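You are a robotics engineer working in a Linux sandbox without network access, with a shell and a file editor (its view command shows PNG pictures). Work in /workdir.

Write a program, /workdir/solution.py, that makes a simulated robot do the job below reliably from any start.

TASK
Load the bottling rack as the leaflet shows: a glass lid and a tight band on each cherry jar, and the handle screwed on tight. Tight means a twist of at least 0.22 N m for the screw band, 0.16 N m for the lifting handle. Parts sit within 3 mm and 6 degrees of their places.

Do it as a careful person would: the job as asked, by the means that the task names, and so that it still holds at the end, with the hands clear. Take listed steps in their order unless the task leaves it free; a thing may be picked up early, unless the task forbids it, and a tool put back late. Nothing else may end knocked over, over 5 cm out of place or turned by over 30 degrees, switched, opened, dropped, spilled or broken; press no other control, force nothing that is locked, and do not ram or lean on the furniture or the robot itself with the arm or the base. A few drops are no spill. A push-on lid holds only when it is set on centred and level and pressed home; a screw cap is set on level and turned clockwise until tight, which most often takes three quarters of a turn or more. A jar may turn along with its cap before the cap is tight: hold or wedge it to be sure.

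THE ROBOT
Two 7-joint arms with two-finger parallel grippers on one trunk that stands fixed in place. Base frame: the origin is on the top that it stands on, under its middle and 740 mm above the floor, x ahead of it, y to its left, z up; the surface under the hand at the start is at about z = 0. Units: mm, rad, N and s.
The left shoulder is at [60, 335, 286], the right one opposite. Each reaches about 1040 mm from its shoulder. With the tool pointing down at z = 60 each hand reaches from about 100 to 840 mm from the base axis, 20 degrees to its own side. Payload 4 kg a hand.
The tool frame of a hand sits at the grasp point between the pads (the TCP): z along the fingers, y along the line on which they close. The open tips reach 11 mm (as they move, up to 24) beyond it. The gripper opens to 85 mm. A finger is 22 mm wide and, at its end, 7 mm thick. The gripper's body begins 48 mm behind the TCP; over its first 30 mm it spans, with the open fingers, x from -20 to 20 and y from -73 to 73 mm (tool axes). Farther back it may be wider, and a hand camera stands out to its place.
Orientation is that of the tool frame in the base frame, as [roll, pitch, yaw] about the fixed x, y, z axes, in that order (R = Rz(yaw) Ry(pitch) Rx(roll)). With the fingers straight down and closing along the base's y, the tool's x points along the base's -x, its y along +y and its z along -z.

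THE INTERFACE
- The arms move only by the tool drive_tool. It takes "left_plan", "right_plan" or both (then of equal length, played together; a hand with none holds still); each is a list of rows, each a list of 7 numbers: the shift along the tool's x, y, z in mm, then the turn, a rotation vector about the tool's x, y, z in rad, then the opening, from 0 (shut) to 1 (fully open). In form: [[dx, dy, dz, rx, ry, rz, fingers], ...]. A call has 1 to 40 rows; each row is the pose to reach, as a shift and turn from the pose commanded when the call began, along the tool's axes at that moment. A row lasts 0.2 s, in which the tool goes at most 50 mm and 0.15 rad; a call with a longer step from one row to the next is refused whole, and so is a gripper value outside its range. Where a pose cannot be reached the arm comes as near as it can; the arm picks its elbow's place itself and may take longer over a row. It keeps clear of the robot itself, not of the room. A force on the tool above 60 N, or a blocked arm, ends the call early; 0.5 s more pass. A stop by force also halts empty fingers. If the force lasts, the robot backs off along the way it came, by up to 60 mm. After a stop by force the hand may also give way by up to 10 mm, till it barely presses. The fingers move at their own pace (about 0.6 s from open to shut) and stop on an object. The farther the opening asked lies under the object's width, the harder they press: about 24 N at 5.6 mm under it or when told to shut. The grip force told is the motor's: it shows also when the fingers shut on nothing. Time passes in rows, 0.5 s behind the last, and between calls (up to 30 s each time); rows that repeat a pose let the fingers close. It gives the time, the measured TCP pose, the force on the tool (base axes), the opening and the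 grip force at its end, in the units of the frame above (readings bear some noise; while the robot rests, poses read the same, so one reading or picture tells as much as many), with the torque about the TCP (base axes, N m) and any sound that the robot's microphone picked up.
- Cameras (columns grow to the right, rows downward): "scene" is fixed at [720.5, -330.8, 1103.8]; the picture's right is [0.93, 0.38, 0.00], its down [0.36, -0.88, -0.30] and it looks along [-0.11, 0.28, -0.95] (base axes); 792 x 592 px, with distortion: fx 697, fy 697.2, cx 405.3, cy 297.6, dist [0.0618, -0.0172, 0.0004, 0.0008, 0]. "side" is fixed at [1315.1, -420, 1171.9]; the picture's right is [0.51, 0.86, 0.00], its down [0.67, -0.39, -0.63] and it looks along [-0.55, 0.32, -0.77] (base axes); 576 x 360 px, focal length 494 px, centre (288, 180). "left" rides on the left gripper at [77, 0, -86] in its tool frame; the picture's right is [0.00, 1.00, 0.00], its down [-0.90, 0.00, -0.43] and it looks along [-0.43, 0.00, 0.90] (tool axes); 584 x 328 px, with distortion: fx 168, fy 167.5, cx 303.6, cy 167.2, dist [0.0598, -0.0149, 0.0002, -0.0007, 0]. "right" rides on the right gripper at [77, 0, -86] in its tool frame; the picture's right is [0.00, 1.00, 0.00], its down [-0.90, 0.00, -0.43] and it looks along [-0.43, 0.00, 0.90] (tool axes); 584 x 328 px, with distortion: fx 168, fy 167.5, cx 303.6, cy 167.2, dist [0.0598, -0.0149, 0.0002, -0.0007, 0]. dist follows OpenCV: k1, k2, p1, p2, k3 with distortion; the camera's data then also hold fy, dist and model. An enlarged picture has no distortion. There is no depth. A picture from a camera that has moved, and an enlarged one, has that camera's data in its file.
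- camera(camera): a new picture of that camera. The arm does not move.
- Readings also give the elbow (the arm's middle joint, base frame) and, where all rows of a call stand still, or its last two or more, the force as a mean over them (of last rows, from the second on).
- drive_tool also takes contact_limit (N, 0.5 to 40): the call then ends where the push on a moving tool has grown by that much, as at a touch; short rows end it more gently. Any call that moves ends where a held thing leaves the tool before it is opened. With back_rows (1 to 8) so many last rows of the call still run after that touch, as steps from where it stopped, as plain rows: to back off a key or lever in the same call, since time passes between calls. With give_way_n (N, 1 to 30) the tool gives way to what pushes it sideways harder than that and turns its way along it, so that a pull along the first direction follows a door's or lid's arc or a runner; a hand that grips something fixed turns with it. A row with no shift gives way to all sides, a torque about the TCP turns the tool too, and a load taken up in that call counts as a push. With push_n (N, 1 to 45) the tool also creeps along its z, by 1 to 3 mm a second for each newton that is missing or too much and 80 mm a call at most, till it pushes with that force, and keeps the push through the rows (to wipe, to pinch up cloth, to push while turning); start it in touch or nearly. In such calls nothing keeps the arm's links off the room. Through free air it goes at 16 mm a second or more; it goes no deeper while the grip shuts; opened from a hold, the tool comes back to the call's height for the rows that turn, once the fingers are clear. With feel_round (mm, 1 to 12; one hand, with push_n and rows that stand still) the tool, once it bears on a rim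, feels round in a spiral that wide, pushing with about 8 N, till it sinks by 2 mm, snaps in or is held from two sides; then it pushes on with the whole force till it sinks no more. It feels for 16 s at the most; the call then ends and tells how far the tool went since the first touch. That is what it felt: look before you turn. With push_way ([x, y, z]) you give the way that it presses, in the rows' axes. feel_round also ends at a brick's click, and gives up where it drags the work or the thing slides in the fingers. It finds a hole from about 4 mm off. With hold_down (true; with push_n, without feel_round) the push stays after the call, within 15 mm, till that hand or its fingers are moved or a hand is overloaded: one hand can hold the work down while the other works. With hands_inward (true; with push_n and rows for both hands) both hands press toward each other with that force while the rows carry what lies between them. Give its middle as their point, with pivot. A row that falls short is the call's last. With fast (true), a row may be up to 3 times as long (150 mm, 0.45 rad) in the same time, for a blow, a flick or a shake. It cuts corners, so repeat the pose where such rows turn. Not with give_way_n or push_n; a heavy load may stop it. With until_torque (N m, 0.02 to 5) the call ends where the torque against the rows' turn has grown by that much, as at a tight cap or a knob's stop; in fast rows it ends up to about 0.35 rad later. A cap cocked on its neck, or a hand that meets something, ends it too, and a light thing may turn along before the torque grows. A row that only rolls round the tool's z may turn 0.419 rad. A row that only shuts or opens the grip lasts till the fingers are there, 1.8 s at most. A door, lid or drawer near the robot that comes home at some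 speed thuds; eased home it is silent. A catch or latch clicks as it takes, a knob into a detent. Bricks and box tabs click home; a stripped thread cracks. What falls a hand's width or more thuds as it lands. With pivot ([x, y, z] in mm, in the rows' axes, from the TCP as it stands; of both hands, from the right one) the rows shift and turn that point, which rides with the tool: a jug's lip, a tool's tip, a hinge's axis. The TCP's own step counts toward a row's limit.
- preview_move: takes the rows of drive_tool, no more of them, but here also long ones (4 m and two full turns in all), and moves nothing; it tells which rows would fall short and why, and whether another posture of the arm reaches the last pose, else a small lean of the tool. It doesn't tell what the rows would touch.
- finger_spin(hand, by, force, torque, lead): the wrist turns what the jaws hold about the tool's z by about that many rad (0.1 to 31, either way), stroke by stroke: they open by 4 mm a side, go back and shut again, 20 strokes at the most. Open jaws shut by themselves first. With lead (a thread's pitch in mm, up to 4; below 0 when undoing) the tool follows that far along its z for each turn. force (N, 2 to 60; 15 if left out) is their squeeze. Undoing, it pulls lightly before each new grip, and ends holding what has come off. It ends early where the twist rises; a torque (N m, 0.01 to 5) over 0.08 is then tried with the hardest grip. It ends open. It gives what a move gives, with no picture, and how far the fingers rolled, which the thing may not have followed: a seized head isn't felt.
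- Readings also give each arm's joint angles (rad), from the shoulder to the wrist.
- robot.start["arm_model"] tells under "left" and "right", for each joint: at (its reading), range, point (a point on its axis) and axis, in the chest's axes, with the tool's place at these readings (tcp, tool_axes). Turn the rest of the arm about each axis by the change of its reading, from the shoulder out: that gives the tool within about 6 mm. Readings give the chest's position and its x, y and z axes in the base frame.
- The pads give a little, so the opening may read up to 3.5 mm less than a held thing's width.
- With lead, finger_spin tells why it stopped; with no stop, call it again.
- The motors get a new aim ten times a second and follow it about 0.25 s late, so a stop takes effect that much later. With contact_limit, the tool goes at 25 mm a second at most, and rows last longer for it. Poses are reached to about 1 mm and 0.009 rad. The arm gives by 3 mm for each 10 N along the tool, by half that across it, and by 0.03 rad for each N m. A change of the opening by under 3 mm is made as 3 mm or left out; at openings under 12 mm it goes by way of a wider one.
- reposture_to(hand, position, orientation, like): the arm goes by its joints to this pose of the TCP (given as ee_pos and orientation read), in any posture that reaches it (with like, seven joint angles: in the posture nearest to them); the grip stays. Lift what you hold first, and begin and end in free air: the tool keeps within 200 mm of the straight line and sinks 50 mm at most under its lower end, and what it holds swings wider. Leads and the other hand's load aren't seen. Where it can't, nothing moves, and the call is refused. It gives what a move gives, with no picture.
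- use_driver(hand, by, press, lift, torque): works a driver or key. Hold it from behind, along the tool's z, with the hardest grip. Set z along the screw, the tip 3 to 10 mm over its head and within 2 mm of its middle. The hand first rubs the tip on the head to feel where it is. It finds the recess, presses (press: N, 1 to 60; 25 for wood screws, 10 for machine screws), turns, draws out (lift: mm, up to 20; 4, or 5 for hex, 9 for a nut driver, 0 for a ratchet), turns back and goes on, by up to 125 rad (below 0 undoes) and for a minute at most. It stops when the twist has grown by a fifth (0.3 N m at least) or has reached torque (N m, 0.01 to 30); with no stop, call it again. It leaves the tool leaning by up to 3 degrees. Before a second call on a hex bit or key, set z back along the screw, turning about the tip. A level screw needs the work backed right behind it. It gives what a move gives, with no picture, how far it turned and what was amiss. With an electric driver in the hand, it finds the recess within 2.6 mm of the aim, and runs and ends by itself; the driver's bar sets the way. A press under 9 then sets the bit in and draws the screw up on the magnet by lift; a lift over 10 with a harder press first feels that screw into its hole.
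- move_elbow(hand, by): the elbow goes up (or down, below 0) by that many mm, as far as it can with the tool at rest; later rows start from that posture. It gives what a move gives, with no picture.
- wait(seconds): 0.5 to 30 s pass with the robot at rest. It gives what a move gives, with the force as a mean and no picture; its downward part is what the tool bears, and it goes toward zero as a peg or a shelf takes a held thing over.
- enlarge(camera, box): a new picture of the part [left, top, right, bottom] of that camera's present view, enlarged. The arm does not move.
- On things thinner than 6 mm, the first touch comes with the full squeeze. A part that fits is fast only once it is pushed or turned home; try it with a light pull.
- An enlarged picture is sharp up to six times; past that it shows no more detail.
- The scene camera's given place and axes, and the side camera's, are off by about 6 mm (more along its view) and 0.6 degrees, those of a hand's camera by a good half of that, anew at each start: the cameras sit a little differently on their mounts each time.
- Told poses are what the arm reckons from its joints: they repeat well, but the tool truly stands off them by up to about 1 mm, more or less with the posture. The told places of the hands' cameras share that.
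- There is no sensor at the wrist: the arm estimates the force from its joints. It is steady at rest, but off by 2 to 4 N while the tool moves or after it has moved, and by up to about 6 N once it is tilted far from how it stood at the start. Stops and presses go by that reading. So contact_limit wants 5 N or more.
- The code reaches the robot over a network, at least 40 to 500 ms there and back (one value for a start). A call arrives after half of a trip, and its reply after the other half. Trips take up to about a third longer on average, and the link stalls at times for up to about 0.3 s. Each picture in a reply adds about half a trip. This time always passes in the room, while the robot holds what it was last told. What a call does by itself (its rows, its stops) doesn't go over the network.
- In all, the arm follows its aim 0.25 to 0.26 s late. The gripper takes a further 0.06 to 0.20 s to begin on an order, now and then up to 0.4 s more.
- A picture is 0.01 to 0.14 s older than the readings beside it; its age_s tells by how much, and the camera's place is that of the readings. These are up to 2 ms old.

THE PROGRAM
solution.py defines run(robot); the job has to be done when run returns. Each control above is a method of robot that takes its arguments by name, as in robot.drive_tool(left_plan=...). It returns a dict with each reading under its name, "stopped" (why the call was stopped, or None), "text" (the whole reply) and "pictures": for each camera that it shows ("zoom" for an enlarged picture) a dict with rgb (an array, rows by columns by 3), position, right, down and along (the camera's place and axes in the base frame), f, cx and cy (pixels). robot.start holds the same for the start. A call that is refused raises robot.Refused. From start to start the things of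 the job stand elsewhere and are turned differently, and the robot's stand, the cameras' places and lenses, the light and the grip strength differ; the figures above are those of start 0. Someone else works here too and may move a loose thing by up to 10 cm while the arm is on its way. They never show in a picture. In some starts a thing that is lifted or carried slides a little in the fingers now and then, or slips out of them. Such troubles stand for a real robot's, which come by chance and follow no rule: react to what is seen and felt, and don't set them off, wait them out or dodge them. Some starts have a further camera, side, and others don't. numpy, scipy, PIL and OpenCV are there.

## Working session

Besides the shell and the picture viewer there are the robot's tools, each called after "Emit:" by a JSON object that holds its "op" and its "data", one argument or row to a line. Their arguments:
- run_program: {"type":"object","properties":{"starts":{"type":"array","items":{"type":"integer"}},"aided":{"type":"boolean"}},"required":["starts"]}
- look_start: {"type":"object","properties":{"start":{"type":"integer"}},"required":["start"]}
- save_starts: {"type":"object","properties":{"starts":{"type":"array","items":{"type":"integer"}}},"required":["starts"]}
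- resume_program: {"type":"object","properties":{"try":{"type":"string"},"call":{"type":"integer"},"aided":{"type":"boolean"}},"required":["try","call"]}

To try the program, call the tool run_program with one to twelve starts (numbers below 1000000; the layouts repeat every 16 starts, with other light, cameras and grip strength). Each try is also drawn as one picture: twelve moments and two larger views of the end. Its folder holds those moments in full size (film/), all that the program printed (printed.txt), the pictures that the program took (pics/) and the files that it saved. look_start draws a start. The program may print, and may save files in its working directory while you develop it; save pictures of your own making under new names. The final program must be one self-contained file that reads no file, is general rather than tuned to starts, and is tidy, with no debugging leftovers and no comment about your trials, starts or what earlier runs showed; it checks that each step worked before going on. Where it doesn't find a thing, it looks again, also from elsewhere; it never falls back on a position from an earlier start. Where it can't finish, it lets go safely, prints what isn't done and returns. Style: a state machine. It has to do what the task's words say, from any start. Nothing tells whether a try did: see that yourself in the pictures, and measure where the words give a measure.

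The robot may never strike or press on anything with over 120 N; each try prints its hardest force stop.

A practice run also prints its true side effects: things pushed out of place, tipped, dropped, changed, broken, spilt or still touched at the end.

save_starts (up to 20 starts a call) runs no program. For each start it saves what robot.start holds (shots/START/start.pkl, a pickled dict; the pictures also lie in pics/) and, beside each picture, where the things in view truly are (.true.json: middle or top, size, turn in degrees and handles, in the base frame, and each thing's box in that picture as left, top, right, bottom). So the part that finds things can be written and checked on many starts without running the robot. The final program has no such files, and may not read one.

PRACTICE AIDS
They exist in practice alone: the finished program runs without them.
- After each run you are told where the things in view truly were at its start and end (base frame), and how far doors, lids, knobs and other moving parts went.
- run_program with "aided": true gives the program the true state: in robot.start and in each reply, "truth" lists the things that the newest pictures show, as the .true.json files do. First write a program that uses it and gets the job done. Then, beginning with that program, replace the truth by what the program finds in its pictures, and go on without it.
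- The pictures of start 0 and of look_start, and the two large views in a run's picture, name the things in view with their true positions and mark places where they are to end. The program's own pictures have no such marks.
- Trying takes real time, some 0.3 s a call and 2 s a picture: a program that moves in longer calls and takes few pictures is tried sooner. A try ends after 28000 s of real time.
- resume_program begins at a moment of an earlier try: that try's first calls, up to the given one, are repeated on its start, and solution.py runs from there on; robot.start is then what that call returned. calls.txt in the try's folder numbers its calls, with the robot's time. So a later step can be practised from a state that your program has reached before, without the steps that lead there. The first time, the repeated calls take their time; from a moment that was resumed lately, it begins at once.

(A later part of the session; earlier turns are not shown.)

```bash
cd /workdir; cat src/b_find.py
```

```text
# ------------------------------------------------------------------------------- finding things

PROPPED = {JAR: (0.17, 0.35), LID: (0.2, 0.4, 0.6), BAND: (0.2, 0.4), RACK: (0.07,)}
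LEVEL = (6, 6, 0.01, 0.0001, 0.0001, 0.2)   # the freedom of a thing that lies flat,
LOOSE = (4, 4, 0.5, 0.1, 0.1, 0.2)          # of one that may lean
FREE = (4, 4, 6, 0.15, 0.15, 0.2)           # and of one that may lie anyhow
SURE = {JAR: 0.6, LID: 0.35, BAND: 0.9, HANDLE: 0.62, RACK: 1.0, BOARD: 0.5, LEAFLET: 0.45}
SURE_ANYHOW = {JAR: 0.52, LID: 0.7, BAND: 0.85, HANDLE: 0.62}


def middle(kind, pose):
    return carried(pose, (0, 0, kind.height / 2))


def extent(thing):
    """The radius of the view that a thing needs."""
    return max(thing.kind.radius, thing.kind.height / 2) + (75 if thing.load else 25)


def level_frame(kind, pose):
    """Level axes through a thing's middle, in its own frame."""
    return inv(pose) @ shift(*middle(kind, pose))


def lies_square(pose):
    return abs(wrapped(tilt(pose), np.pi)) < 0.01


def turned_like(kind, pose, model):
    """Of the poses in which a thing looks the same, the one that is nearest to a model."""
    angle = heading(inv(pose) @ model)
    return pose @ turn(z=angle - (0 if kind.round else wrapped(angle, TAU / kind.sides)))


def grid(reach, step):
    """Level shifts within a square."""
    row = step * np.arange(-(reach // step), reach // step + 1)
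    return corners(row, row, (0,))


@lru_cache(None)
def underside(kind):
    """Points on which a thing may rest."""
    return {JAR: np.r_[GLASS, hexagon(25, 0), ring(21.5, 72)], HANDLE: np.r_[BAR, SOCKET],
            LID: lathed((8, 0), (16.5, 0), (21.5, 6), (21.5, 14)), BAND: SKIRT,
            RACK: corners((-70, 70), (-70, 70), (0,))}[kind]


def grounded(kind, pose):
    """A pose moved so that the thing rests on level ground with its middle over the origin."""
    return shift(*-middle(kind, pose)[:2], -carried(pose, underside(kind))[:, 2].min()) @ pose


@lru_cache(None)
def stances(kind):
    """The poses in which a thing may stand on level ground or lean on the board's edge."""
    rolls = {JAR: np.arange(-4, 4) * TAU / 24, HANDLE: np.arange(-9, 9) * TAU / 36,
             RACK: np.arange(-4, 5) * 0.06}.get(kind, (0,))
    leans = [np.zeros(3)] + [way for angle in PROPPED.get(kind, ())
                             for way in ring(angle, 0, max(int(30 * angle) + 1, 6))]
    poses = [turn(*way) @ turn(z=roll) for way in leans for roll in rolls]
    return [grounded(kind, pose) for pose in poses + [FLIP] * kind.round]


@lru_cache(None)
def attitudes(kind):
    """Poses that cover all the ways in which a part may lie, with its middle at the origin."""
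    step, rolls = {JAR: (np.pi / 12, 4), HANDLE: (np.pi / 18, 6)}.get(kind, (np.pi / 12, 1))
    return [turn(z=way) @ turn(x=angle) @ turn(z=roll) @ shift(z=-kind.height / 2)
            for angle in np.arange(0, np.pi + 0.01 if kind.round else 2, step)
            for way in np.linspace(0, TAU, int(TAU * abs(np.sin(angle)) / step) + 2)[1:]
            for roll in np.arange(rolls) * TAU / 12]


def best_of(findings, count=None):
    """The best of pairs of a score and a pose, or a list of so many best ones."""
    ranked = sorted(findings, key=lambda finding: -finding[0])
    return ranked[:count] if count else ranked[0] if ranked else (0.0, None)


def find_leaflet(picture):
    """The leaflet is the largest patch of print in a levelled picture."""
    front, guesses = np.cross(PAGE[1] - PAGE[0], LEAFLET_SLOPE), []
    for row, column in peaks(blurred(print_density(picture.rgb), 40), 1, 10):
        spot = picture.point(complex(column, row), LEAFLET.height / 2)
        for angle in np.arange(0, TAU, 0.06):
            pose = shift(*spot[:2]) @ turn(z=angle) @ shift(y=-PAGE[:, 1].mean())
            if (carried(inv(pose), picture.eye) - PAGE[0]) @ front > 0:
                guesses.append(slid_over(picture, Thing(LEAFLET, pose), grid(120, 6), 6))
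    return best_of([fitted([picture], Thing(LEAFLET, pose), LEVEL, shift(), 12)
                    for _, pose in best_of(guesses, 6)])


def find_board(picture):
    """The board is less yellow than what lies round it in a levelled picture."""
    grey = replace(picture, rgb=greyness(picture.rgb))
    small, findings = grey.reduced(2), []
    for pose in likenesses(small, BOARD, [turn(z=a) for a in np.arange(0, np.pi, 0.03)], 20):
        lines = carried(pose, dashes(rectangle(BOARD_HALF, BOARD.height), 8))
        across = 10 * np.cross(lines[:, 1] - lines[:, 0], UP)
        inner, outer = lines[:, 0] - across, lines[:, 0] + across
        shown = small.shows(inner) & small.shows(outer)
        inner, outer = (sampled(small.rgb, small.pixels(side))[0, :, 0] for side in (inner, outer))
        steps = np.clip((inner / (outer + 1) - 1) / 0.17, 0, 1)
        findings.append((steps @ shown / np.sqrt(len(lines) * max(shown.sum(), 1)), pose))
    return best_of([(score, fitted([grey], Thing(BOARD, pose), LEVEL, shift(), 8)[1])
                    for score, pose in best_of(findings, 1)])


def find_in_hand(picture, kind, tool, hold):
    """The match and pose of a held thing, which may have slid or swung between the pads."""
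    pads, expected = tool @ shift(z=finger_reach(kind.width) - 8), tool @ inv(hold)
    grip = carried(inv(expected), pads[:3, 3])

    def discounted(score, pose):
        slide = carried(pose, grip) - pads[:3, 3]
        unlikely = (0.03 * norm(slide[:2]) + 0.01 * abs(slide[2]) + 0.03 * max(slide[2], 0)
                    + 0.7 * tilt(inv(expected) @ pose))
        return score / (1 + unlikely), pose

    creeps = corners(np.arange(-3, 3.1, 0.6), (0,), (0,)) @ tool[:3, :3].T
    sags = np.arange(-1.5, max(kind.sag + 4, 14), 0.75)
    creeps = (creeps - np.outer(sags, UP)[:, None]).reshape(-1, 3)
    slides = corners(np.arange(-9, 9.1, 0.9), (0,), np.arange(-3, sags[-1], 1.2)) @ tool[:3, :3].T
    guesses = []
    for roll in (0, TAU / 6) if kind is JAR else (0,):
        thing = Thing(kind, expected @ turn(z=roll))
        guesses += [slid_over(picture, thing, part, 0.4)
                    for part in np.array_split(creeps, len(sags) // 5)]
        guesses += [slid_over(picture, Thing(kind, pads @ turn(y=swing) @ inv(pads) @ thing.pose),
                              slides, 0.5) for swing in np.arange(-0.45, 0.46, 0.03)]
    spread = (0.7, 0.3, 0.5, 0.03 if kind is HANDLE else 0.005, 0.015, 0.01)
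    return best_of([discounted(*fitted([picture], Thing(kind, pose), spread, inv(pose) @ pads, 0.6))
                    for _, pose in best_of([discounted(*guess) for guess in guesses], 6)])


def wrong_side(picture, kind, pose):
    """How much speaks against the side that a lid shows: its seal looks paler through the glass."""
    if kind is not LID:
        return 0.0
    colours = [sampled(picture.rgb, picture.pixels(carried(pose, ring(radius, 7.5, 24))))[0] + 1
               for radius in (19.2, 8)]
    seal, glass = (np.median(np.log(colour[:, 0] / colour[:, 2])) for colour in colours)
    return np.clip((seal - glass - 0.7) * np.sign(carried(inv(pose), picture.eye)[2]), 0, 0.4)


def tumbled(pictures, kind, point, shifts):
    """Likely poses of a part that lies anyhow, at one of the shifts from a point in the first view."""
    first, second = pictures
    guesses = []
    for score, pose in best_of([slid_over(first, Thing(kind, shift(*point) @ attitude), shifts, 1.8)
                                for attitude in attitudes(kind)], 60):
        ray = middle(kind, pose) - first.eye
        depths = np.outer(np.arange(-36, 37, 3), ray / norm(ray))[:, None] + grid(2, 2)
        more, pose = slid_over(second, Thing(kind, pose), depths.reshape(-1, 3), 1.8)
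        guesses.append((score + more, pose))
    return [pose for _, pose in best_of(guesses, 10)]


class Finder:
    """Finds things that rest on the table, the board or the rack."""

    def __init__(self, world):
        self.world = world

    def doubt(self, kind, pose):
        """How much speaks against a thing resting in a pose: it sinks in, floats or would tip."""
        world, points = self.world, carried(pose, underside(kind))
        if TOPPLED < tilt(pose) < np.pi - TOPPLED or (
                kind is not RACK and world.rack and world.inside_rack(points).max() > 0):
            return 0.05
        sunk = (world.ground(points, -4) - points[:, 2]).max()
        afloat = (points[:, 2] - world.ground(points, 4)).min()
        doubt = 0.02 * np.clip(max(sunk, afloat) - 1.5, 0, 10)
        if lies_square(pose):
            return doubt
        straddles = world.ground(points, 4).max() > world.ground(points, -4).min()
        return doubt + (0.03 if straddles else 0.2)

    def score(self, pictures, thing):
        """How much speaks for a thing in its pose."""
        sightings = [Sighting(picture, thing) for picture in pictures]
        return np.mean([sighting.match() + sighting.closure()
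                        - wrong_side(sighting.picture, thing.kind, thing.pose)
                        for sighting in sightings]) - self.doubt(thing.kind, thing.pose)

    def levels(self, point, reach, square):
        """The heights of the ground on which a thing near a point may rest."""
        inside = self.world.inside_board(point)
        if not square:
            return [0.0] if inside < 45 else [BOARD.height]
        return [0.0] * int(inside < reach - 8) + [BOARD.height] * int(inside > -reach - 8)

    def near(self, picture, guess, reach):
        """The score and pose of the likeliest thing of a guess's kind within reach of it."""
        kind, point = guess.kind, middle(guess.kind, guess.pose)
        picture = picture.round_about(point, extent(guess) + reach)
        at_edge = abs(self.world.inside_board(point)) < kind.radius + reach + 10
        pixel, shifts, lying, propped = picture.pixels(point), grid(reach, 2.0), [], []
        for stance in stances(kind):
            square = lies_square(stance)
            for level in self.levels(point, reach, square) if square or at_edge else ():
                spot = picture.point(pixel, level + middle(kind, stance)[2])
                pose = upright((*spot[:2], level), heading(guess.pose)) @ stance
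                score, pose = slid_over(picture, replace(guess, pose=pose), shifts, 1.2)
                (lying if square else propped).append((score - self.doubt(kind, pose) / 2, pose))
        loose = best_of(lying, 2) + best_of(propped, 5) + [slid_over(picture, guess, shifts, 1.2)]
        findings = [fitted([picture], replace(guess, pose=pose), spread, level_frame(kind, pose), 2)
                    for guesses, spread in ((best_of(lying, 4), LEVEL), (loose, LOOSE))
                    for _, pose in guesses]
        _, pose = best_of([(match - self.doubt(kind, pose) - wrong_side(picture, kind, pose), pose)
                           for match, pose in findings])
        return self.score([picture], replace(guess, pose=pose)), pose

    def anyhow(self, pictures, kind, point):
        """The score and pose of a part not yet known that lies anyhow near a point, from two views."""
        things, first, shifts = self.world.things(), pictures[0], grid(35, 2.5)
        known = [middle(kind, thing.pose) for thing in things if thing.kind is kind]
        for other in known:
            free = norm(point + shifts - first.point(first.pixels(other), point[2]), axis=1) > 20
            shifts = shifts[free] if norm(other[2] - point[2]) < 40 else shifts
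        screened = [picture.behind(things) for picture in pictures]

        def best(poses):
            return best_of([(self.score(screened, Thing(kind, pose)), pose) for pose in poses if all(
                norm(middle(kind, pose) - other) > 0.6 * kind.height for other in known)])

        score, free = best(fitted(screened, Thing(kind, pose), FREE, level_frame(kind, pose), 4)[1]
                           for pose in tumbled(pictures, kind, point, shifts))
        if free is None:
            return score, free
        return best([free] + [self.near(picture, Thing(kind, free), 6)[1] for picture in screened])

    def rack(self, picture):
        """The score and pose of the rack in a levelled picture; it keeps its front."""
        known, findings = self.world.rack, []
        turns = [turn(z=angle) for angle in np.arange(0, np.pi, 0.12)]
        guesses = [shift(z=BOARD.height) @ pose @ turn(z=quarter) for quarter in (0, np.pi / 2)
                   for pose in likenesses(picture.reduced(6).blanked(), RACK, turns, 2)]
        for pose in guesses + ([known.pose] if known else []):
            if known and np.cos(heading(pose) - heading(known.pose)) < 0:
                pose = pose @ turn(z=np.pi)
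            findings.append(self.near(picture, Thing(RACK, pose, self.world.load()), 12))
        return best_of(findings)

    def seated(self, picture, kind, place):
        """The score and pose of a part that may sit at a place of the rack."""
        world = self.world
        home = Thing(kind, world.seat(place, kind.home))
        picture = picture.round_about(middle(kind, home.pose), extent(home))
        picture = picture.behind(world.fitted(but=place))
        rolls = {JAR: (0, TAU / 6), HANDLE: np.arange(-9, 9) * TAU / 36}.get(kind, (0,))
        _, pose = best_of([slid_over(picture, Thing(kind, home.pose @ turn(z=roll)), grid(3, 1), 0.8)
                           for roll in rolls])
        match, pose = fitted([picture], Thing(kind, pose), (2, 2, 1, 0.02, 0.02, 0.05), shift(), 1.5)
        return match + Sighting(picture, Thing(kind, pose)).closure(), pose

    def is_open(self, picture, place):
        """Whether the cherries show in the mouth of the jar at a place."""
        world = self.world
        mouth = carried(world.seat(place, LID.home + 6), np.r_[ring(5, 0), ring(11, 0)])
        inside = carried(world.seat(place, JAR.home + 60), np.r_[ring(3, 0), ring(7, 0)])
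        red = redness(sampled(picture.rgb, picture.pixels(inside))).mean()
        return picture.shows(mouth).mean() > 0.8 and red > 0.5

    def sightings(self, picture, kind, fallen=False):
        """Scores and poses of what looks like a part not yet known in a levelled picture."""
        world = self.world
        view = picture.behind(world.fitted() + world.loose)
        small = view.reduced(3).blanked()
        if kind is JAR:
            tops = peaks(blurred(redness(small.rgb), 7) - 0.1, 8, 10)
            poses = [shift(*small.point(complex(column, row), 50)[:2]) for row, column in tops]
        elif kind is HANDLE:
            poses = likenesses(small, kind, stances(kind), 40, sides=6)
        else:
            poses = likenesses(small, kind, [shift()], 16, sides=6)
        if fallen and kind.pitch:
            on_its_side = grounded(kind, turn(x=np.pi / 2))
            poses += likenesses(small, kind, [turn(z=way) @ on_its_side
                                              for way in np.arange(0, TAU, 0.13)], 10, sides=6)
        return best_of([self.near(view, Thing(kind, shift(z=BOARD.height) @ pose), 10)
                        for pose in poses if world.inside_board(pose[:3, 3]) > -300
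                        and (fallen or world.inside_rack(pose[:3, 3]) < -5)], 50)

    def add_parts(self, picture):
        """Add the parts that a levelled picture shows to the loose things, as far as they lack."""
        world = self.world
        for kind in (JAR, BAND, LID, HANDLE):
            for score, pose in self.sightings(picture, kind) if world.missing(kind) else ():
                if score > SURE[kind] and world.missing(kind) and all(
                        norm(middle(kind, pose) - middle(other.kind, other.pose)) > 25
                        for other in world.loose):
                    world.loose.append(Thing(kind, pose))
```

```bash
cd /workdir; cat src/b_vision.py
```

```text
# ------------------------------------------------------------------------------- pictures
#
# Pixels are complex numbers, column + i row. An edge in a picture is a complex number too,
# whose angle is twice the edge's direction and whose size is its strength.

WORKSPACE = np.array([(-150, -750), (1250, 750)])


def sampled(image, pixels):
    if np.iscomplexobj(image):
        pairs = image.view(np.float32).reshape(*image.shape, 2)
        return sampled(pairs, pixels).view(np.complex64)[..., 0]
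    places = np.ascontiguousarray(np.atleast_2d(pixels), np.complex64)
    return cv2.remap(image, places.view(np.float32).reshape(*places.shape, 2), None,
                     cv2.INTER_LINEAR, borderMode=cv2.BORDER_CONSTANT)


def blurred(image, sigma):
    if np.iscomplexobj(image):
        return blurred(image.real, sigma) + 1j * blurred(image.imag, sigma)
    return cv2.GaussianBlur(image, (0, 0), sigma)


def edge_field(rgb):
    """The edges of a picture; 1 is about the weakest that stands out from the grain."""
    tone = np.log(blurred(rgb, 0.9) + 25)
    doubled = ((cv2.Scharr(tone, -1, 0, 1) - 1j * cv2.Scharr(tone, -1, 1, 0)) ** 2).sum(axis=2)
    strength = np.sqrt(np.abs(doubled)) + 1e-6
    grain = np.median(strength[(rgb[..., 0] > 0) | ~rgb.any()])
    return doubled / strength / np.clip(3 * grain, 0.35, 0.9)


def widened(edges, sigma):
    """The edges, thinned to lines of like strength and then spread over some pixels."""
    strength = np.abs(edges)
    rows, columns = np.indices(strength.shape, np.float32)
    here, across = columns + 1j * rows, 1j * np.sqrt(edges / (strength + 1e-6))
    crest = strength >= np.maximum(sampled(strength, here + across),
                                   sampled(strength, here - across))
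    lines = edges * crest * strength / (1 + strength ** 2)
    return (blurred(lines, sigma) * sigma * TAU ** 0.5).astype(np.complex64)


def planes(points, margin=0.0):
    """The convex solid of the points, as the planes that bound it."""
    return np.unique(ConvexHull(points).equations.round(4), axis=0) - (0, 0, 0, margin)


def hidden(points, eye, solids):
    """Which points have one of the solids between them and the eye."""
    covered = np.zeros(len(points), bool)
    for solid in solids:
        far, near = points @ solid[:, :3].T + solid[:, 3], solid[:, :3] @ eye + solid[:, 3]
        share = far / np.where(far == near, 1e-9, far - near)
        enter = np.where(far > 0, np.where(near >= 0, 2, share), 0).max(axis=1)
        covered |= enter < np.where((near > 0) & (far <= 0), share, 1).min(axis=1)
    return covered


@dataclass(eq=False)
class Mount:
    """A camera's pose on what carries it."""
    pose: np.ndarray = field(default_factory=shift)


@dataclass(eq=False)
class Picture:
    """A picture without distortion; screens are the solids that may block its view."""
    rgb: np.ndarray
    carrier: np.ndarray
    mount: Mount
    focal: float
    centre: complex
    screens: list = field(default_factory=list)
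    spreads: dict = field(default_factory=dict, init=False)

    @classmethod
    def of(cls, data, carrier, mount, screens):
        return cls(data["rgb"].astype(np.float32) + 1, carrier, mount, data["f"],
                   complex(data["cx"] - 0.5, data["cy"] - 0.5), screens)

    @classmethod
    def levelled(cls, tiles, cell):
        """Tiles from one place as a picture that looks straight down, at cell mm to the pixel.

        What no tile shows is black."""
        eye, (near, right), (far, left) = tiles[0].eye, *WORKSPACE
        size = int((far - near) / cell), int((left - right) / cell)
        whole = cls(np.zeros((*size[::-1], 3), np.float32), shift(*eye) @ FLIP, Mount(),
                    eye[2] / cell, complex(eye[0] - near, left - eye[1]) / cell, tiles[0].screens)
        total = np.zeros(size[::-1], np.float32)
        for tile in tiles:
            warp = whole.projection @ inv(tile.projection)
            inward = cv2.distanceTransform(tile.filled.astype(np.uint8), cv2.DIST_L1, 3)
            weight = cv2.warpPerspective(np.minimum(inward, 60) * tile.focal ** 3, warp, size)
            whole.rgb += cv2.warpPerspective(tile.rgb, warp, size) * weight[..., None]
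            total += weight
        whole.rgb /= np.maximum(total, 1)[..., None]
        return whole

    @property
    def pose(self):
        return self.carrier @ self.mount.pose

    @property
    def eye(self):
        return self.pose[:3, 3]

    @property
    def projection(self):
        """The matrix that takes directions to pixels."""
        return np.array([[self.focal, 0, self.centre.real], [0, self.focal, self.centre.imag],
                         [0, 0, 1]]) @ self.pose[:3, :3].T

    @cached_property
    def filled(self):
        """1 where the picture has content, away from its borders."""
        return cv2.erode((self.rgb[..., 0] > 0).astype(np.float32), np.ones((9, 9)), borderValue=0)

    @cached_property
    def edges(self):
        return edge_field(self.rgb) * self.filled

    def spread(self, sigma):
        sigma = 1.4 ** max(round(np.log(sigma) / np.log(1.4)), 0)
        if sigma not in self.spreads:
            self.spreads[sigma] = widened(self.edges, sigma)
        return self.spreads[sigma]

    def scale(self, points):
        """Pixels to the mm at points."""
        return self.focal / np.maximum(carried(inv(self.pose), points)[..., 2], 1)

    def pixels(self, points):
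        local = carried(inv(self.pose), points)
        return self.centre + self.focal * (local[..., 0] + 1j * local[..., 1]) / np.maximum(
            local[..., 2], 1)

    def lines(self, ends):
        """The pixels and directions of short lines (n, 2, 3)."""
        a, b = self.pixels(ends).T
        return (a + b) / 2, (b - a) / (np.abs(b - a) + 1e-9)

    def shows(self, points):
        """Which points lie in the picture and behind no screen."""
        inside = sampled(self.filled, self.pixels(points))[0] > 0.5
        return inside & ~hidden(points, self.eye, self.screens)

    def point(self, pixel, height):
        """The point at a height that a pixel shows."""
        ray = np.stack([pixel.real, pixel.imag, np.ones(np.shape(pixel))], -1)
        ray = ray @ inv(self.projection).T
        return self.eye + ray * (height - self.eye[2]) / ray[..., 2:]

    def blanked(self):
        """A levelled picture with black where screens hide the table."""
        rows, columns = np.indices(self.rgb.shape[:2])[:, 2::4, 2::4]
        points = self.point((columns + 1j * rows).ravel(), BOARD.height)
        clear = ~hidden(points, self.eye, self.screens).reshape(rows.shape)
        clear = cv2.resize(clear.astype(np.float32), self.rgb.shape[1::-1]) > 0.5
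        return replace(self, rgb=self.rgb * clear[..., None])

    def reduced(self, factor):
        """The picture with pixels so many times as large."""
        rows, columns = np.array(self.rgb.shape[:2]) // factor
        rgb, filled = (cv2.resize(image[:rows * factor, :columns * factor], (columns, rows),
                                  interpolation=cv2.INTER_AREA) for image in (self.rgb, self.filled))
        return replace(self, rgb=rgb * (filled[..., None] > 0.5), focal=self.focal / factor,
                       centre=(self.centre + 0.5 + 0.5j) / factor - 0.5 - 0.5j)

    def round_about(self, point, radius):
        """The part of the picture round a point."""
        pixel, half = self.pixels(point), radius * self.scale(point)
        rows, columns = self.rgb.shape[:2]
        left = int(np.clip(pixel.real - half, 0, columns - 16))
        top = int(np.clip(pixel.imag - half, 0, rows - 16))
        part = self.rgb[top:max(int(pixel.imag + half), top + 16),
                        left:max(int(pixel.real + half), left + 16)]
        return replace(self, rgb=part, centre=self.centre - complex(left, top))

    def behind(self, things):
        """The picture with things for further screens."""
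        picture = copy(self)
        picture.screens = self.screens + bodies(things)
        return picture

    def nearest_edges(self, pixels, ways, reach):
        """For lines: how far to the side the likeliest edge runs, and how clear that is."""
        offsets = np.arange(-int(2 * reach) - 2, int(2 * reach) + 3)
        cuts = sampled(self.edges, pixels[:, None] + 1j * ways[:, None] * offsets)
        cuts = cuts * np.conj(ways[:, None]) ** 2
        cuts = np.maximum(cuts.real - np.abs(cuts.imag), 0)
        before, middle, after = cuts[:, :-2], cuts[:, 1:-1], cuts[:, 2:]
        crest = (middle > before) & (middle >= after)
        bend = 2 * middle - before - after + 1e-9
        places = offsets[1:-1] + crest * (after - before) / (2 * bend)
        clearness = crest * middle ** 2 / (1 + middle ** 2) * np.exp(-0.5 * (places / reach) ** 2)
        best = np.arange(len(pixels)), clearness.argmax(axis=1)
        return places[best], clearness[best]


# ------------------------------------------------------------------------------- looks of things
#
# An edge of a thing is a closed row of vertices in its frame; the eye is given in that frame.
# For fitting, edges are cut into lines: an array (n, 2, 3) of the ends of 1 mm dashes.

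def dashes(vertices, spacing):
    sides = np.roll(vertices, -1, axis=0) - vertices
    lengths = norm(sides, axis=1) + 1e-9
    run = np.cumsum(lengths)
    count = int(run[-1] / spacing) + 1
    places = (np.arange(count) + 0.5) * run[-1] / count
    k = np.searchsorted(run, places)
    ways = sides[k] / lengths[k, None]
    middles = vertices[k] + ways * (places - run[k] + lengths[k])[:, None]
    return np.stack([middles - ways / 2, middles + ways / 2], axis=1)


def circle(radius, z):
    return ring(radius, z, 60)


def hexagon(flats, z):
    return ring(flats / 3 ** 0.5, z, 6)


def rectangle(half, z, radius=0.01):
    rim = ring(radius, z, 40, TAU / 80)
    return rim + np.sign(rim) * (half[0] - radius, half[1] - radius, 0)


def lathed(*profile):
    """Points on a body of revolution, from pairs of radius and height."""
    return np.concatenate([ring(radius, z, 24) for radius, z in profile])


def contour(points, eye):
    """The outline of the convex body of the points."""
    rays = points - eye
    axes = np.linalg.svd(rays.mean(axis=0)[None])[2]
    flat = (rays @ axes[1:].T / (rays @ axes[:1].T)).astype(np.float32)
    return points[cv2.convexHull(flat, returnPoints=False)[:, 0]]


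def facing(lines, eye, sense=1):
    """The part of an anticlockwise edge whose outer (or inner) wall faces the eye."""
    way, toward = lines[:, 1] - lines[:, 0], eye - lines[:, 0]
    return lines[sense * (toward[:, 0] * way[:, 1] - toward[:, 1] * way[:, 0]) > 0]


CHERRY = lathed(*[(7.3 * np.cos(angle), 7.3 * np.sin(angle)) for angle in np.arange(-1.2, 1.6, 0.3)])
CHERRIES = ring(8.65, 56, 3)
GLASS = np.r_[hexagon(50, 0), hexagon(50, 51.7)]
SYRUP = np.r_[hexagon(44.2, 6.3), hexagon(44.2, 50), hexagon(36.5, 56.7)]
SYRUP_SOLID = planes(SYRUP, -0.3)
SKIRT = np.r_[circle(25.6, 0), circle(25.6, 21)]
BAR = carried(shift(z=111) @ turn(y=np.pi / 2), lathed(
    (6.5, -34), (8.3, -33.2), (9, -31.5), (9, 31.5), (8.3, 33.2), (6.5, 34)))
STEM = lathed((4, 20), (4, 104))
SOCKET = lathed((8.3, 0), (8.3, 16))
PLATE = rectangle((80, 80), 7, 18.5)
PAGE = np.array([(side * LEAFLET_HALF[0], -LEAFLET_HALF[1], 0) + up * LEAFLET_SLOPE
                 for side, up in ((-1, 0), (1, 0), (1, 1), (-1, 1))])
STAND = np.r_[PAGE, corners(*np.outer(LEAFLET_HALF, (-1, 1)), (0,))]


@lru_cache(None)
def body(kind):
    """The convex solids of a thing that hide what lies behind them."""
    shapes = {JAR: [GLASS, lathed((21, 50), (21, 72))], LID: [lathed((21, 7), (21, 14))],
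              BAND: [SKIRT[::3]], HANDLE: [BAR[::2], STEM[::3], SOCKET[::2]], LEAFLET: [STAND],
              RACK: [np.r_[hexagon(56, 8), hexagon(56, 22)] + (*pocket, 0) for pocket in POCKETS]}
    return [planes(shape, -0.3) for shape in shapes.get(kind, [])]


def bodies(things):
    return [solid @ inv(thing.pose) for thing in things for solid in body(thing.kind)]


def glass_lines(eye, cut):
    return [cut(circle(21.5, 72)), cut(circle(17.5, 71)), facing(cut(circle(21.8, 59.3)), eye),
            facing(cut(hexagon(50, 51.7)), eye), facing(cut(hexagon(44.2, 50)), eye),
            cut(contour(GLASS, eye)), cut(contour(SYRUP, eye))]


def jar_lines(eye, cut):
    cherries = np.concatenate([cut(contour(CHERRY + centre, eye)) for centre in CHERRIES])
    if eye[2] - 56 > 0.8 * norm(eye[:2]):
        return glass_lines(eye, cut) + [cherries]
    foot, shoulder, top = SYRUP.reshape(3, 6, 3)
    faces = np.concatenate([cut(np.array([foot[k - 1], foot[k], shoulder[k], shoulder[k - 1]]))
                            for k in range(6)] + [cut(top), cherries])
    return [faces[~hidden(faces[:, 0], eye, [SYRUP_SOLID])], cut(contour(SYRUP, eye)),
            cut(contour(GLASS, eye)), cut(circle(21.5, 72))]


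def lid_lines(eye, cut):
    if eye[2] < 0:
        return [cut(circle(21.4, 7)), facing(cut(circle(21.2, 13)), eye),
                facing(cut(circle(16.7, 6)), eye), facing(cut(circle(16.5, 0.7)), eye, -1)]
    return [cut(circle(21.25, 14)), cut(circle(16.45, 8.3)), cut(circle(21.5, 9.4)),
            facing(cut(circle(21.5, 7.5)), eye)]


def band_lines(eye, cut):
    if eye[2] > 0:
        return [cut(contour(SKIRT, eye)), cut(circle(16.7, 21)), facing(cut(circle(25.6, 21)), eye)]
    hole = cut(circle(16.7, 19.8))
    through = hole[:, 0] + (eye - hole[:, 0]) * 19.8 / (19.8 - eye[2])
    return [cut(contour(SKIRT, eye)), cut(circle(23, 0)), facing(cut(circle(25.6, 0)), eye),
            hole[norm(through, axis=1) < 23]]


def handle_lines(eye, cut):
    bar, stem, socket = (cut(contour(points, eye)) for points in (BAR, STEM, SOCKET))
    return [lines[~hidden(lines[:, 0], eye, body(HANDLE))] for lines in (bar, stem, socket)]


def rack_lines(eye, cut):
    walls, hollows = [cut(PLATE), cut(circle(9.5, 11))], []
    for pocket in POCKETS:
        there = eye - (*pocket, 0)
        walls += [facing(cut(hexagon(57.1, z)), there) + (*pocket, 0) for z in (7, 22.6)]
        hollows += [cut(hexagon(54.2, 22.6)) + (*pocket, 0),
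                    facing(cut(hexagon(51.6, 7)), there, -1) + (*pocket, 0)]
    walls = np.concatenate(walls)
    return [walls[~hidden(walls[:, 0], eye, body(RACK))], *hollows]


LINES = {JAR: jar_lines, LID: lid_lines, BAND: band_lines, HANDLE: handle_lines, RACK: rack_lines,
         BOARD: lambda eye, cut: [cut(rectangle(BOARD_HALF, BOARD.height))],
         LEAFLET: lambda eye, cut: [cut(PAGE)]}
SPACING = {JAR: 2.4, LID: 1.7, BAND: 1.6, HANDLE: 1.4, RACK: 3.5, BOARD: 8, LEAFLET: 6}


def lines_of(thing, eye, spacing):
    """The lines that an eye sees of a thing and its load, all in the thing's frame.

    Jars that belong to a load may be turned by a sixth, so their cherries are left out."""
    parts = [Thing(thing.kind, shift()), *(thing.load or ())]
    found = []
    for part in parts:
        drawing = glass_lines if part.kind is JAR and thing.load is not None else LINES[part.kind]
        edges = drawing(carried(inv(part.pose), eye), lambda edge: dashes(edge, spacing))
        lines = carried(part.pose, np.concatenate(edges))
        others = bodies(other for other in parts if other is not part)
        found.append(lines[~hidden(lines[:, 0], eye, others)])
    return np.concatenate(found)


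# ------------------------------------------------------------------------------- fitting

def sectors(pixels, count):
    """The indices of the pixels, in so many groups by their bearing from their middle."""
    return np.array_split(np.argsort(np.angle((pixels - pixels.mean()) * np.exp(0.3j))), count)


class Sighting:
    """The lines of a thing that a picture should show, in the thing's frame.

    Lines that lie within the blur (in pixels) of each other share their weight."""

    def __init__(self, picture, thing, blur=1.0, sparse=1.0):
        self.picture, self.thing = picture, thing
        eye, spacing = carried(inv(thing.pose), picture.eye), SPACING[thing.kind] * sparse
        lines = lines_of(thing, eye, spacing)
        self.lines = lines[picture.shows(carried(thing.pose, lines[:, 0]))]
        pixels, ways = (values.astype(np.complex64) for values in picture.lines(self.ends))
        gaps = (pixels - pixels[:, None]) * np.conj(ways[:, None])
        stride = np.float32(spacing * picture.scale(self.ends[:, :1]))
        overlap = (np.maximum(1 - np.abs(gaps.real) / stride, 0)
                   * np.maximum(1 - np.abs(gaps.imag) / np.float32(3 * blur), 0)
                   * np.maximum((ways ** 2 * np.conj(ways[:, None]) ** 2).real, 0))
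        self.weights = sparse / np.maximum(overlap.sum(axis=1), 1)

    @property
    def ends(self):
        return carried(self.thing.pose, self.lines)

    def misfit(self, reach):
        """For each line: how far off its edge runs, how clear that is, and how the offset
        changes with a shift of the line."""
        picture, ends = self.picture, self.ends
        pixels, ways = picture.lines(ends)
        offsets, clearness = picture.nearest_edges(pixels, ways, reach)
        normals, rays = 1j * ways, (pixels - picture.centre) / picture.focal
        slopes = np.c_[normals.real, normals.imag, -(normals * np.conj(rays)).real]
        return offsets, clearness, slopes @ picture.pose[:3, :3].T * picture.scale(ends[:, :1])

    def evidence(self, clearness):
        """About 1 where a whole thing stands out clearly."""
        return clearness @ self.weights / np.sqrt(200 * max(self.weights.sum(), 60))

    def match(self):
        return self.evidence(self.misfit(1.0)[1]) if len(self.lines) else 0.0

    def closure(self):
        """How clear the lines are on their weaker sides; about 0 for a chance likeness."""
        if len(self.lines) < 24:
            return 0.0
        clearness = self.misfit(1.0)[1]
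        sides = sectors(self.picture.lines(self.ends)[0], 8)
        return np.mean(sorted(clearness[side].mean() for side in sides)[:3])


@dataclass
class Freedom:
    """How far a fit may shift and turn a thing or a mount, in a frame that rides with it."""
    target: object
    spread: tuple
    frame: np.ndarray = field(default_factory=shift)


def adjust(sightings, freedoms, reach):
    """Move things and cameras till the things' lines lie on edges within so many pixels."""
    starts = [freedom.target.pose for freedom in freedoms]
    spread = np.concatenate([freedom.spread for freedom in freedoms])
    moved = np.zeros(len(spread))
    for reach in np.r_[np.geomspace(max(reach, 1.5), 1, 8), 1, 1]:
        matrix, pull = np.eye(len(spread)), -moved
        for sighting in (sighting for sighting in sightings if len(sighting.lines)):
            offsets, clearness, slopes = sighting.misfit(reach)
            points = sighting.ends[:, 0]
            columns = []
            for freedom in freedoms:
                own = freedom.target is sighting.thing
                sign = own - (freedom.target is sighting.picture.mount)
                frame = (sighting.thing if own else sighting.picture).pose @ freedom.frame
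                columns += [sign * slopes @ frame[:3, :3],
                            sign * np.cross(points - frame[:3, 3], slopes) @ frame[:3, :3]]
            jacobian = np.hstack(columns) * spread
            weights = 0.5 * sighting.weights * clearness / (reach ** 2 + offsets ** 2)
            matrix = matrix + jacobian.T * weights @ jacobian
            pull = pull + jacobian.T * weights @ offsets
        moved = moved + np.linalg.solve(matrix, pull)
        for freedom, start, move in zip(freedoms, starts, (moved * spread).reshape(-1, 6)):
            freedom.target.pose = (start @ freedom.frame @ shift(*move[:3]) @ turn(*move[3:])
                                   @ inv(freedom.frame))


def fitted(pictures, guess, spread, frame, reach):
    """The match and the pose of a thing, fitted from a guess that is off by up to reach mm."""
    thing = copy(guess)
    for pixels in (reach * pictures[0].scale(thing.pose[:3, 3]), 1.5):
        sightings = [Sighting(picture, thing) for picture in pictures]
        adjust(sightings, [Freedom(thing, spread, frame)], pixels)
    return np.mean([sighting.match() for sighting in sightings]), thing.pose


def slid_over(picture, guess, shifts, blur):
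    """The score and the pose of the shift that lays a thing best on the picture's edges."""
    sigma = max(blur * picture.scale(guess.pose[:3, 3]), 1)
    sighting = Sighting(picture, guess, sigma, sparse=2)
    if len(sighting.lines) < 12:
        return 0.0, guess.pose
    ends = sighting.ends
    edges = sampled(picture.spread(sigma), picture.pixels(ends.mean(axis=1) + shifts[:, None]))
    scores = sighting.evidence((edges * np.conj(picture.lines(ends)[1]) ** 2).real)
    return scores.max(), shift(*shifts[scores.argmax()]) @ guess.pose


def peaks(scores, count, distance):
    """The rows and columns of the highest peaks that lie a distance apart."""
    tops = (scores > 0) & (scores == cv2.dilate(scores, np.ones((2 * distance + 1,) * 2)))
    return sorted(map(tuple, np.argwhere(tops)), key=lambda top: -scores[top])[:count]


def correlation(edges, offsets, ways):
    """For each pixel: how well the edges agree with lines at offsets from it."""
    half = int(np.abs(offsets).max()) + 1
    kernel, cells = np.zeros((2 * half + 1,) * 2, np.complex64), np.rint(offsets) + half * (1 + 1j)
    np.add.at(kernel, (cells.imag.astype(int), cells.real.astype(int)), ways ** 2 / len(ways))
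    return sum(cv2.filter2D(part(edges), -1, part(kernel), borderType=cv2.BORDER_CONSTANT)
               for part in (np.real, np.imag))


def likenesses(picture, kind, poses, count, sides=1):
    """Poses where a levelled picture looks most like a thing does from straight above.

    The thing's lines count in so many groups, which should all agree with the picture."""
    edges, maps = picture.spread(1.4), []
    eye = UP * (picture.eye[2] - BOARD.height)
    for pose in poses:
        lines = carried(pose, lines_of(Thing(kind, pose), carried(inv(pose), eye), 1.5))
        pixels, ways = picture.lines(lines + picture.eye - eye)
        maps.append(sum(
            np.sqrt(np.maximum(correlation(edges, pixels[side] - picture.centre, ways[side]), 0))
            for side in sectors(pixels, sides)))
    height, best = BOARD.height + lines[..., 2].mean(), np.argmax(maps, axis=0)
    return [shift(*picture.point(complex(*top[::-1]), height)[:2]) @ poses[best[top]]
            for top in peaks(np.max(maps, axis=0), count, 6)]


def greyness(rgb):
    """A picture that is bright on the board and dark on the table, the mat and the floor."""
    ratio = rgb[..., 2] / (rgb[..., 1] + 1)
    return np.dstack([255 * np.minimum(ratio, 1) ** 2] * 3)


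def redness(rgb):
    """About 1 on cherries and their syrup, 0 on wood, brass and tiles."""
    red, green, blue = np.moveaxis(rgb, -1, 0)
    return np.clip(((red - 2 * green + blue) / (red + 20) - 0.3) / 0.2, 0, 1)


def print_density(rgb):
    """About 1 where dark print stands on pale paper."""
    paper = cv2.morphologyEx(blurred(rgb, 0.7), cv2.MORPH_CLOSE, np.ones((13, 13)))
    pale = np.clip((paper.min(axis=2) / (paper.max(axis=2) + 1) - 0.62) / 0.15, 0, 1)
    ink = (rgb.sum(axis=2) < 0.7 * paper.sum(axis=2)) & (rgb[..., 0] > 0)
    return pale * np.minimum(blurred(ink * pale, 9) / 0.08, 1)
```

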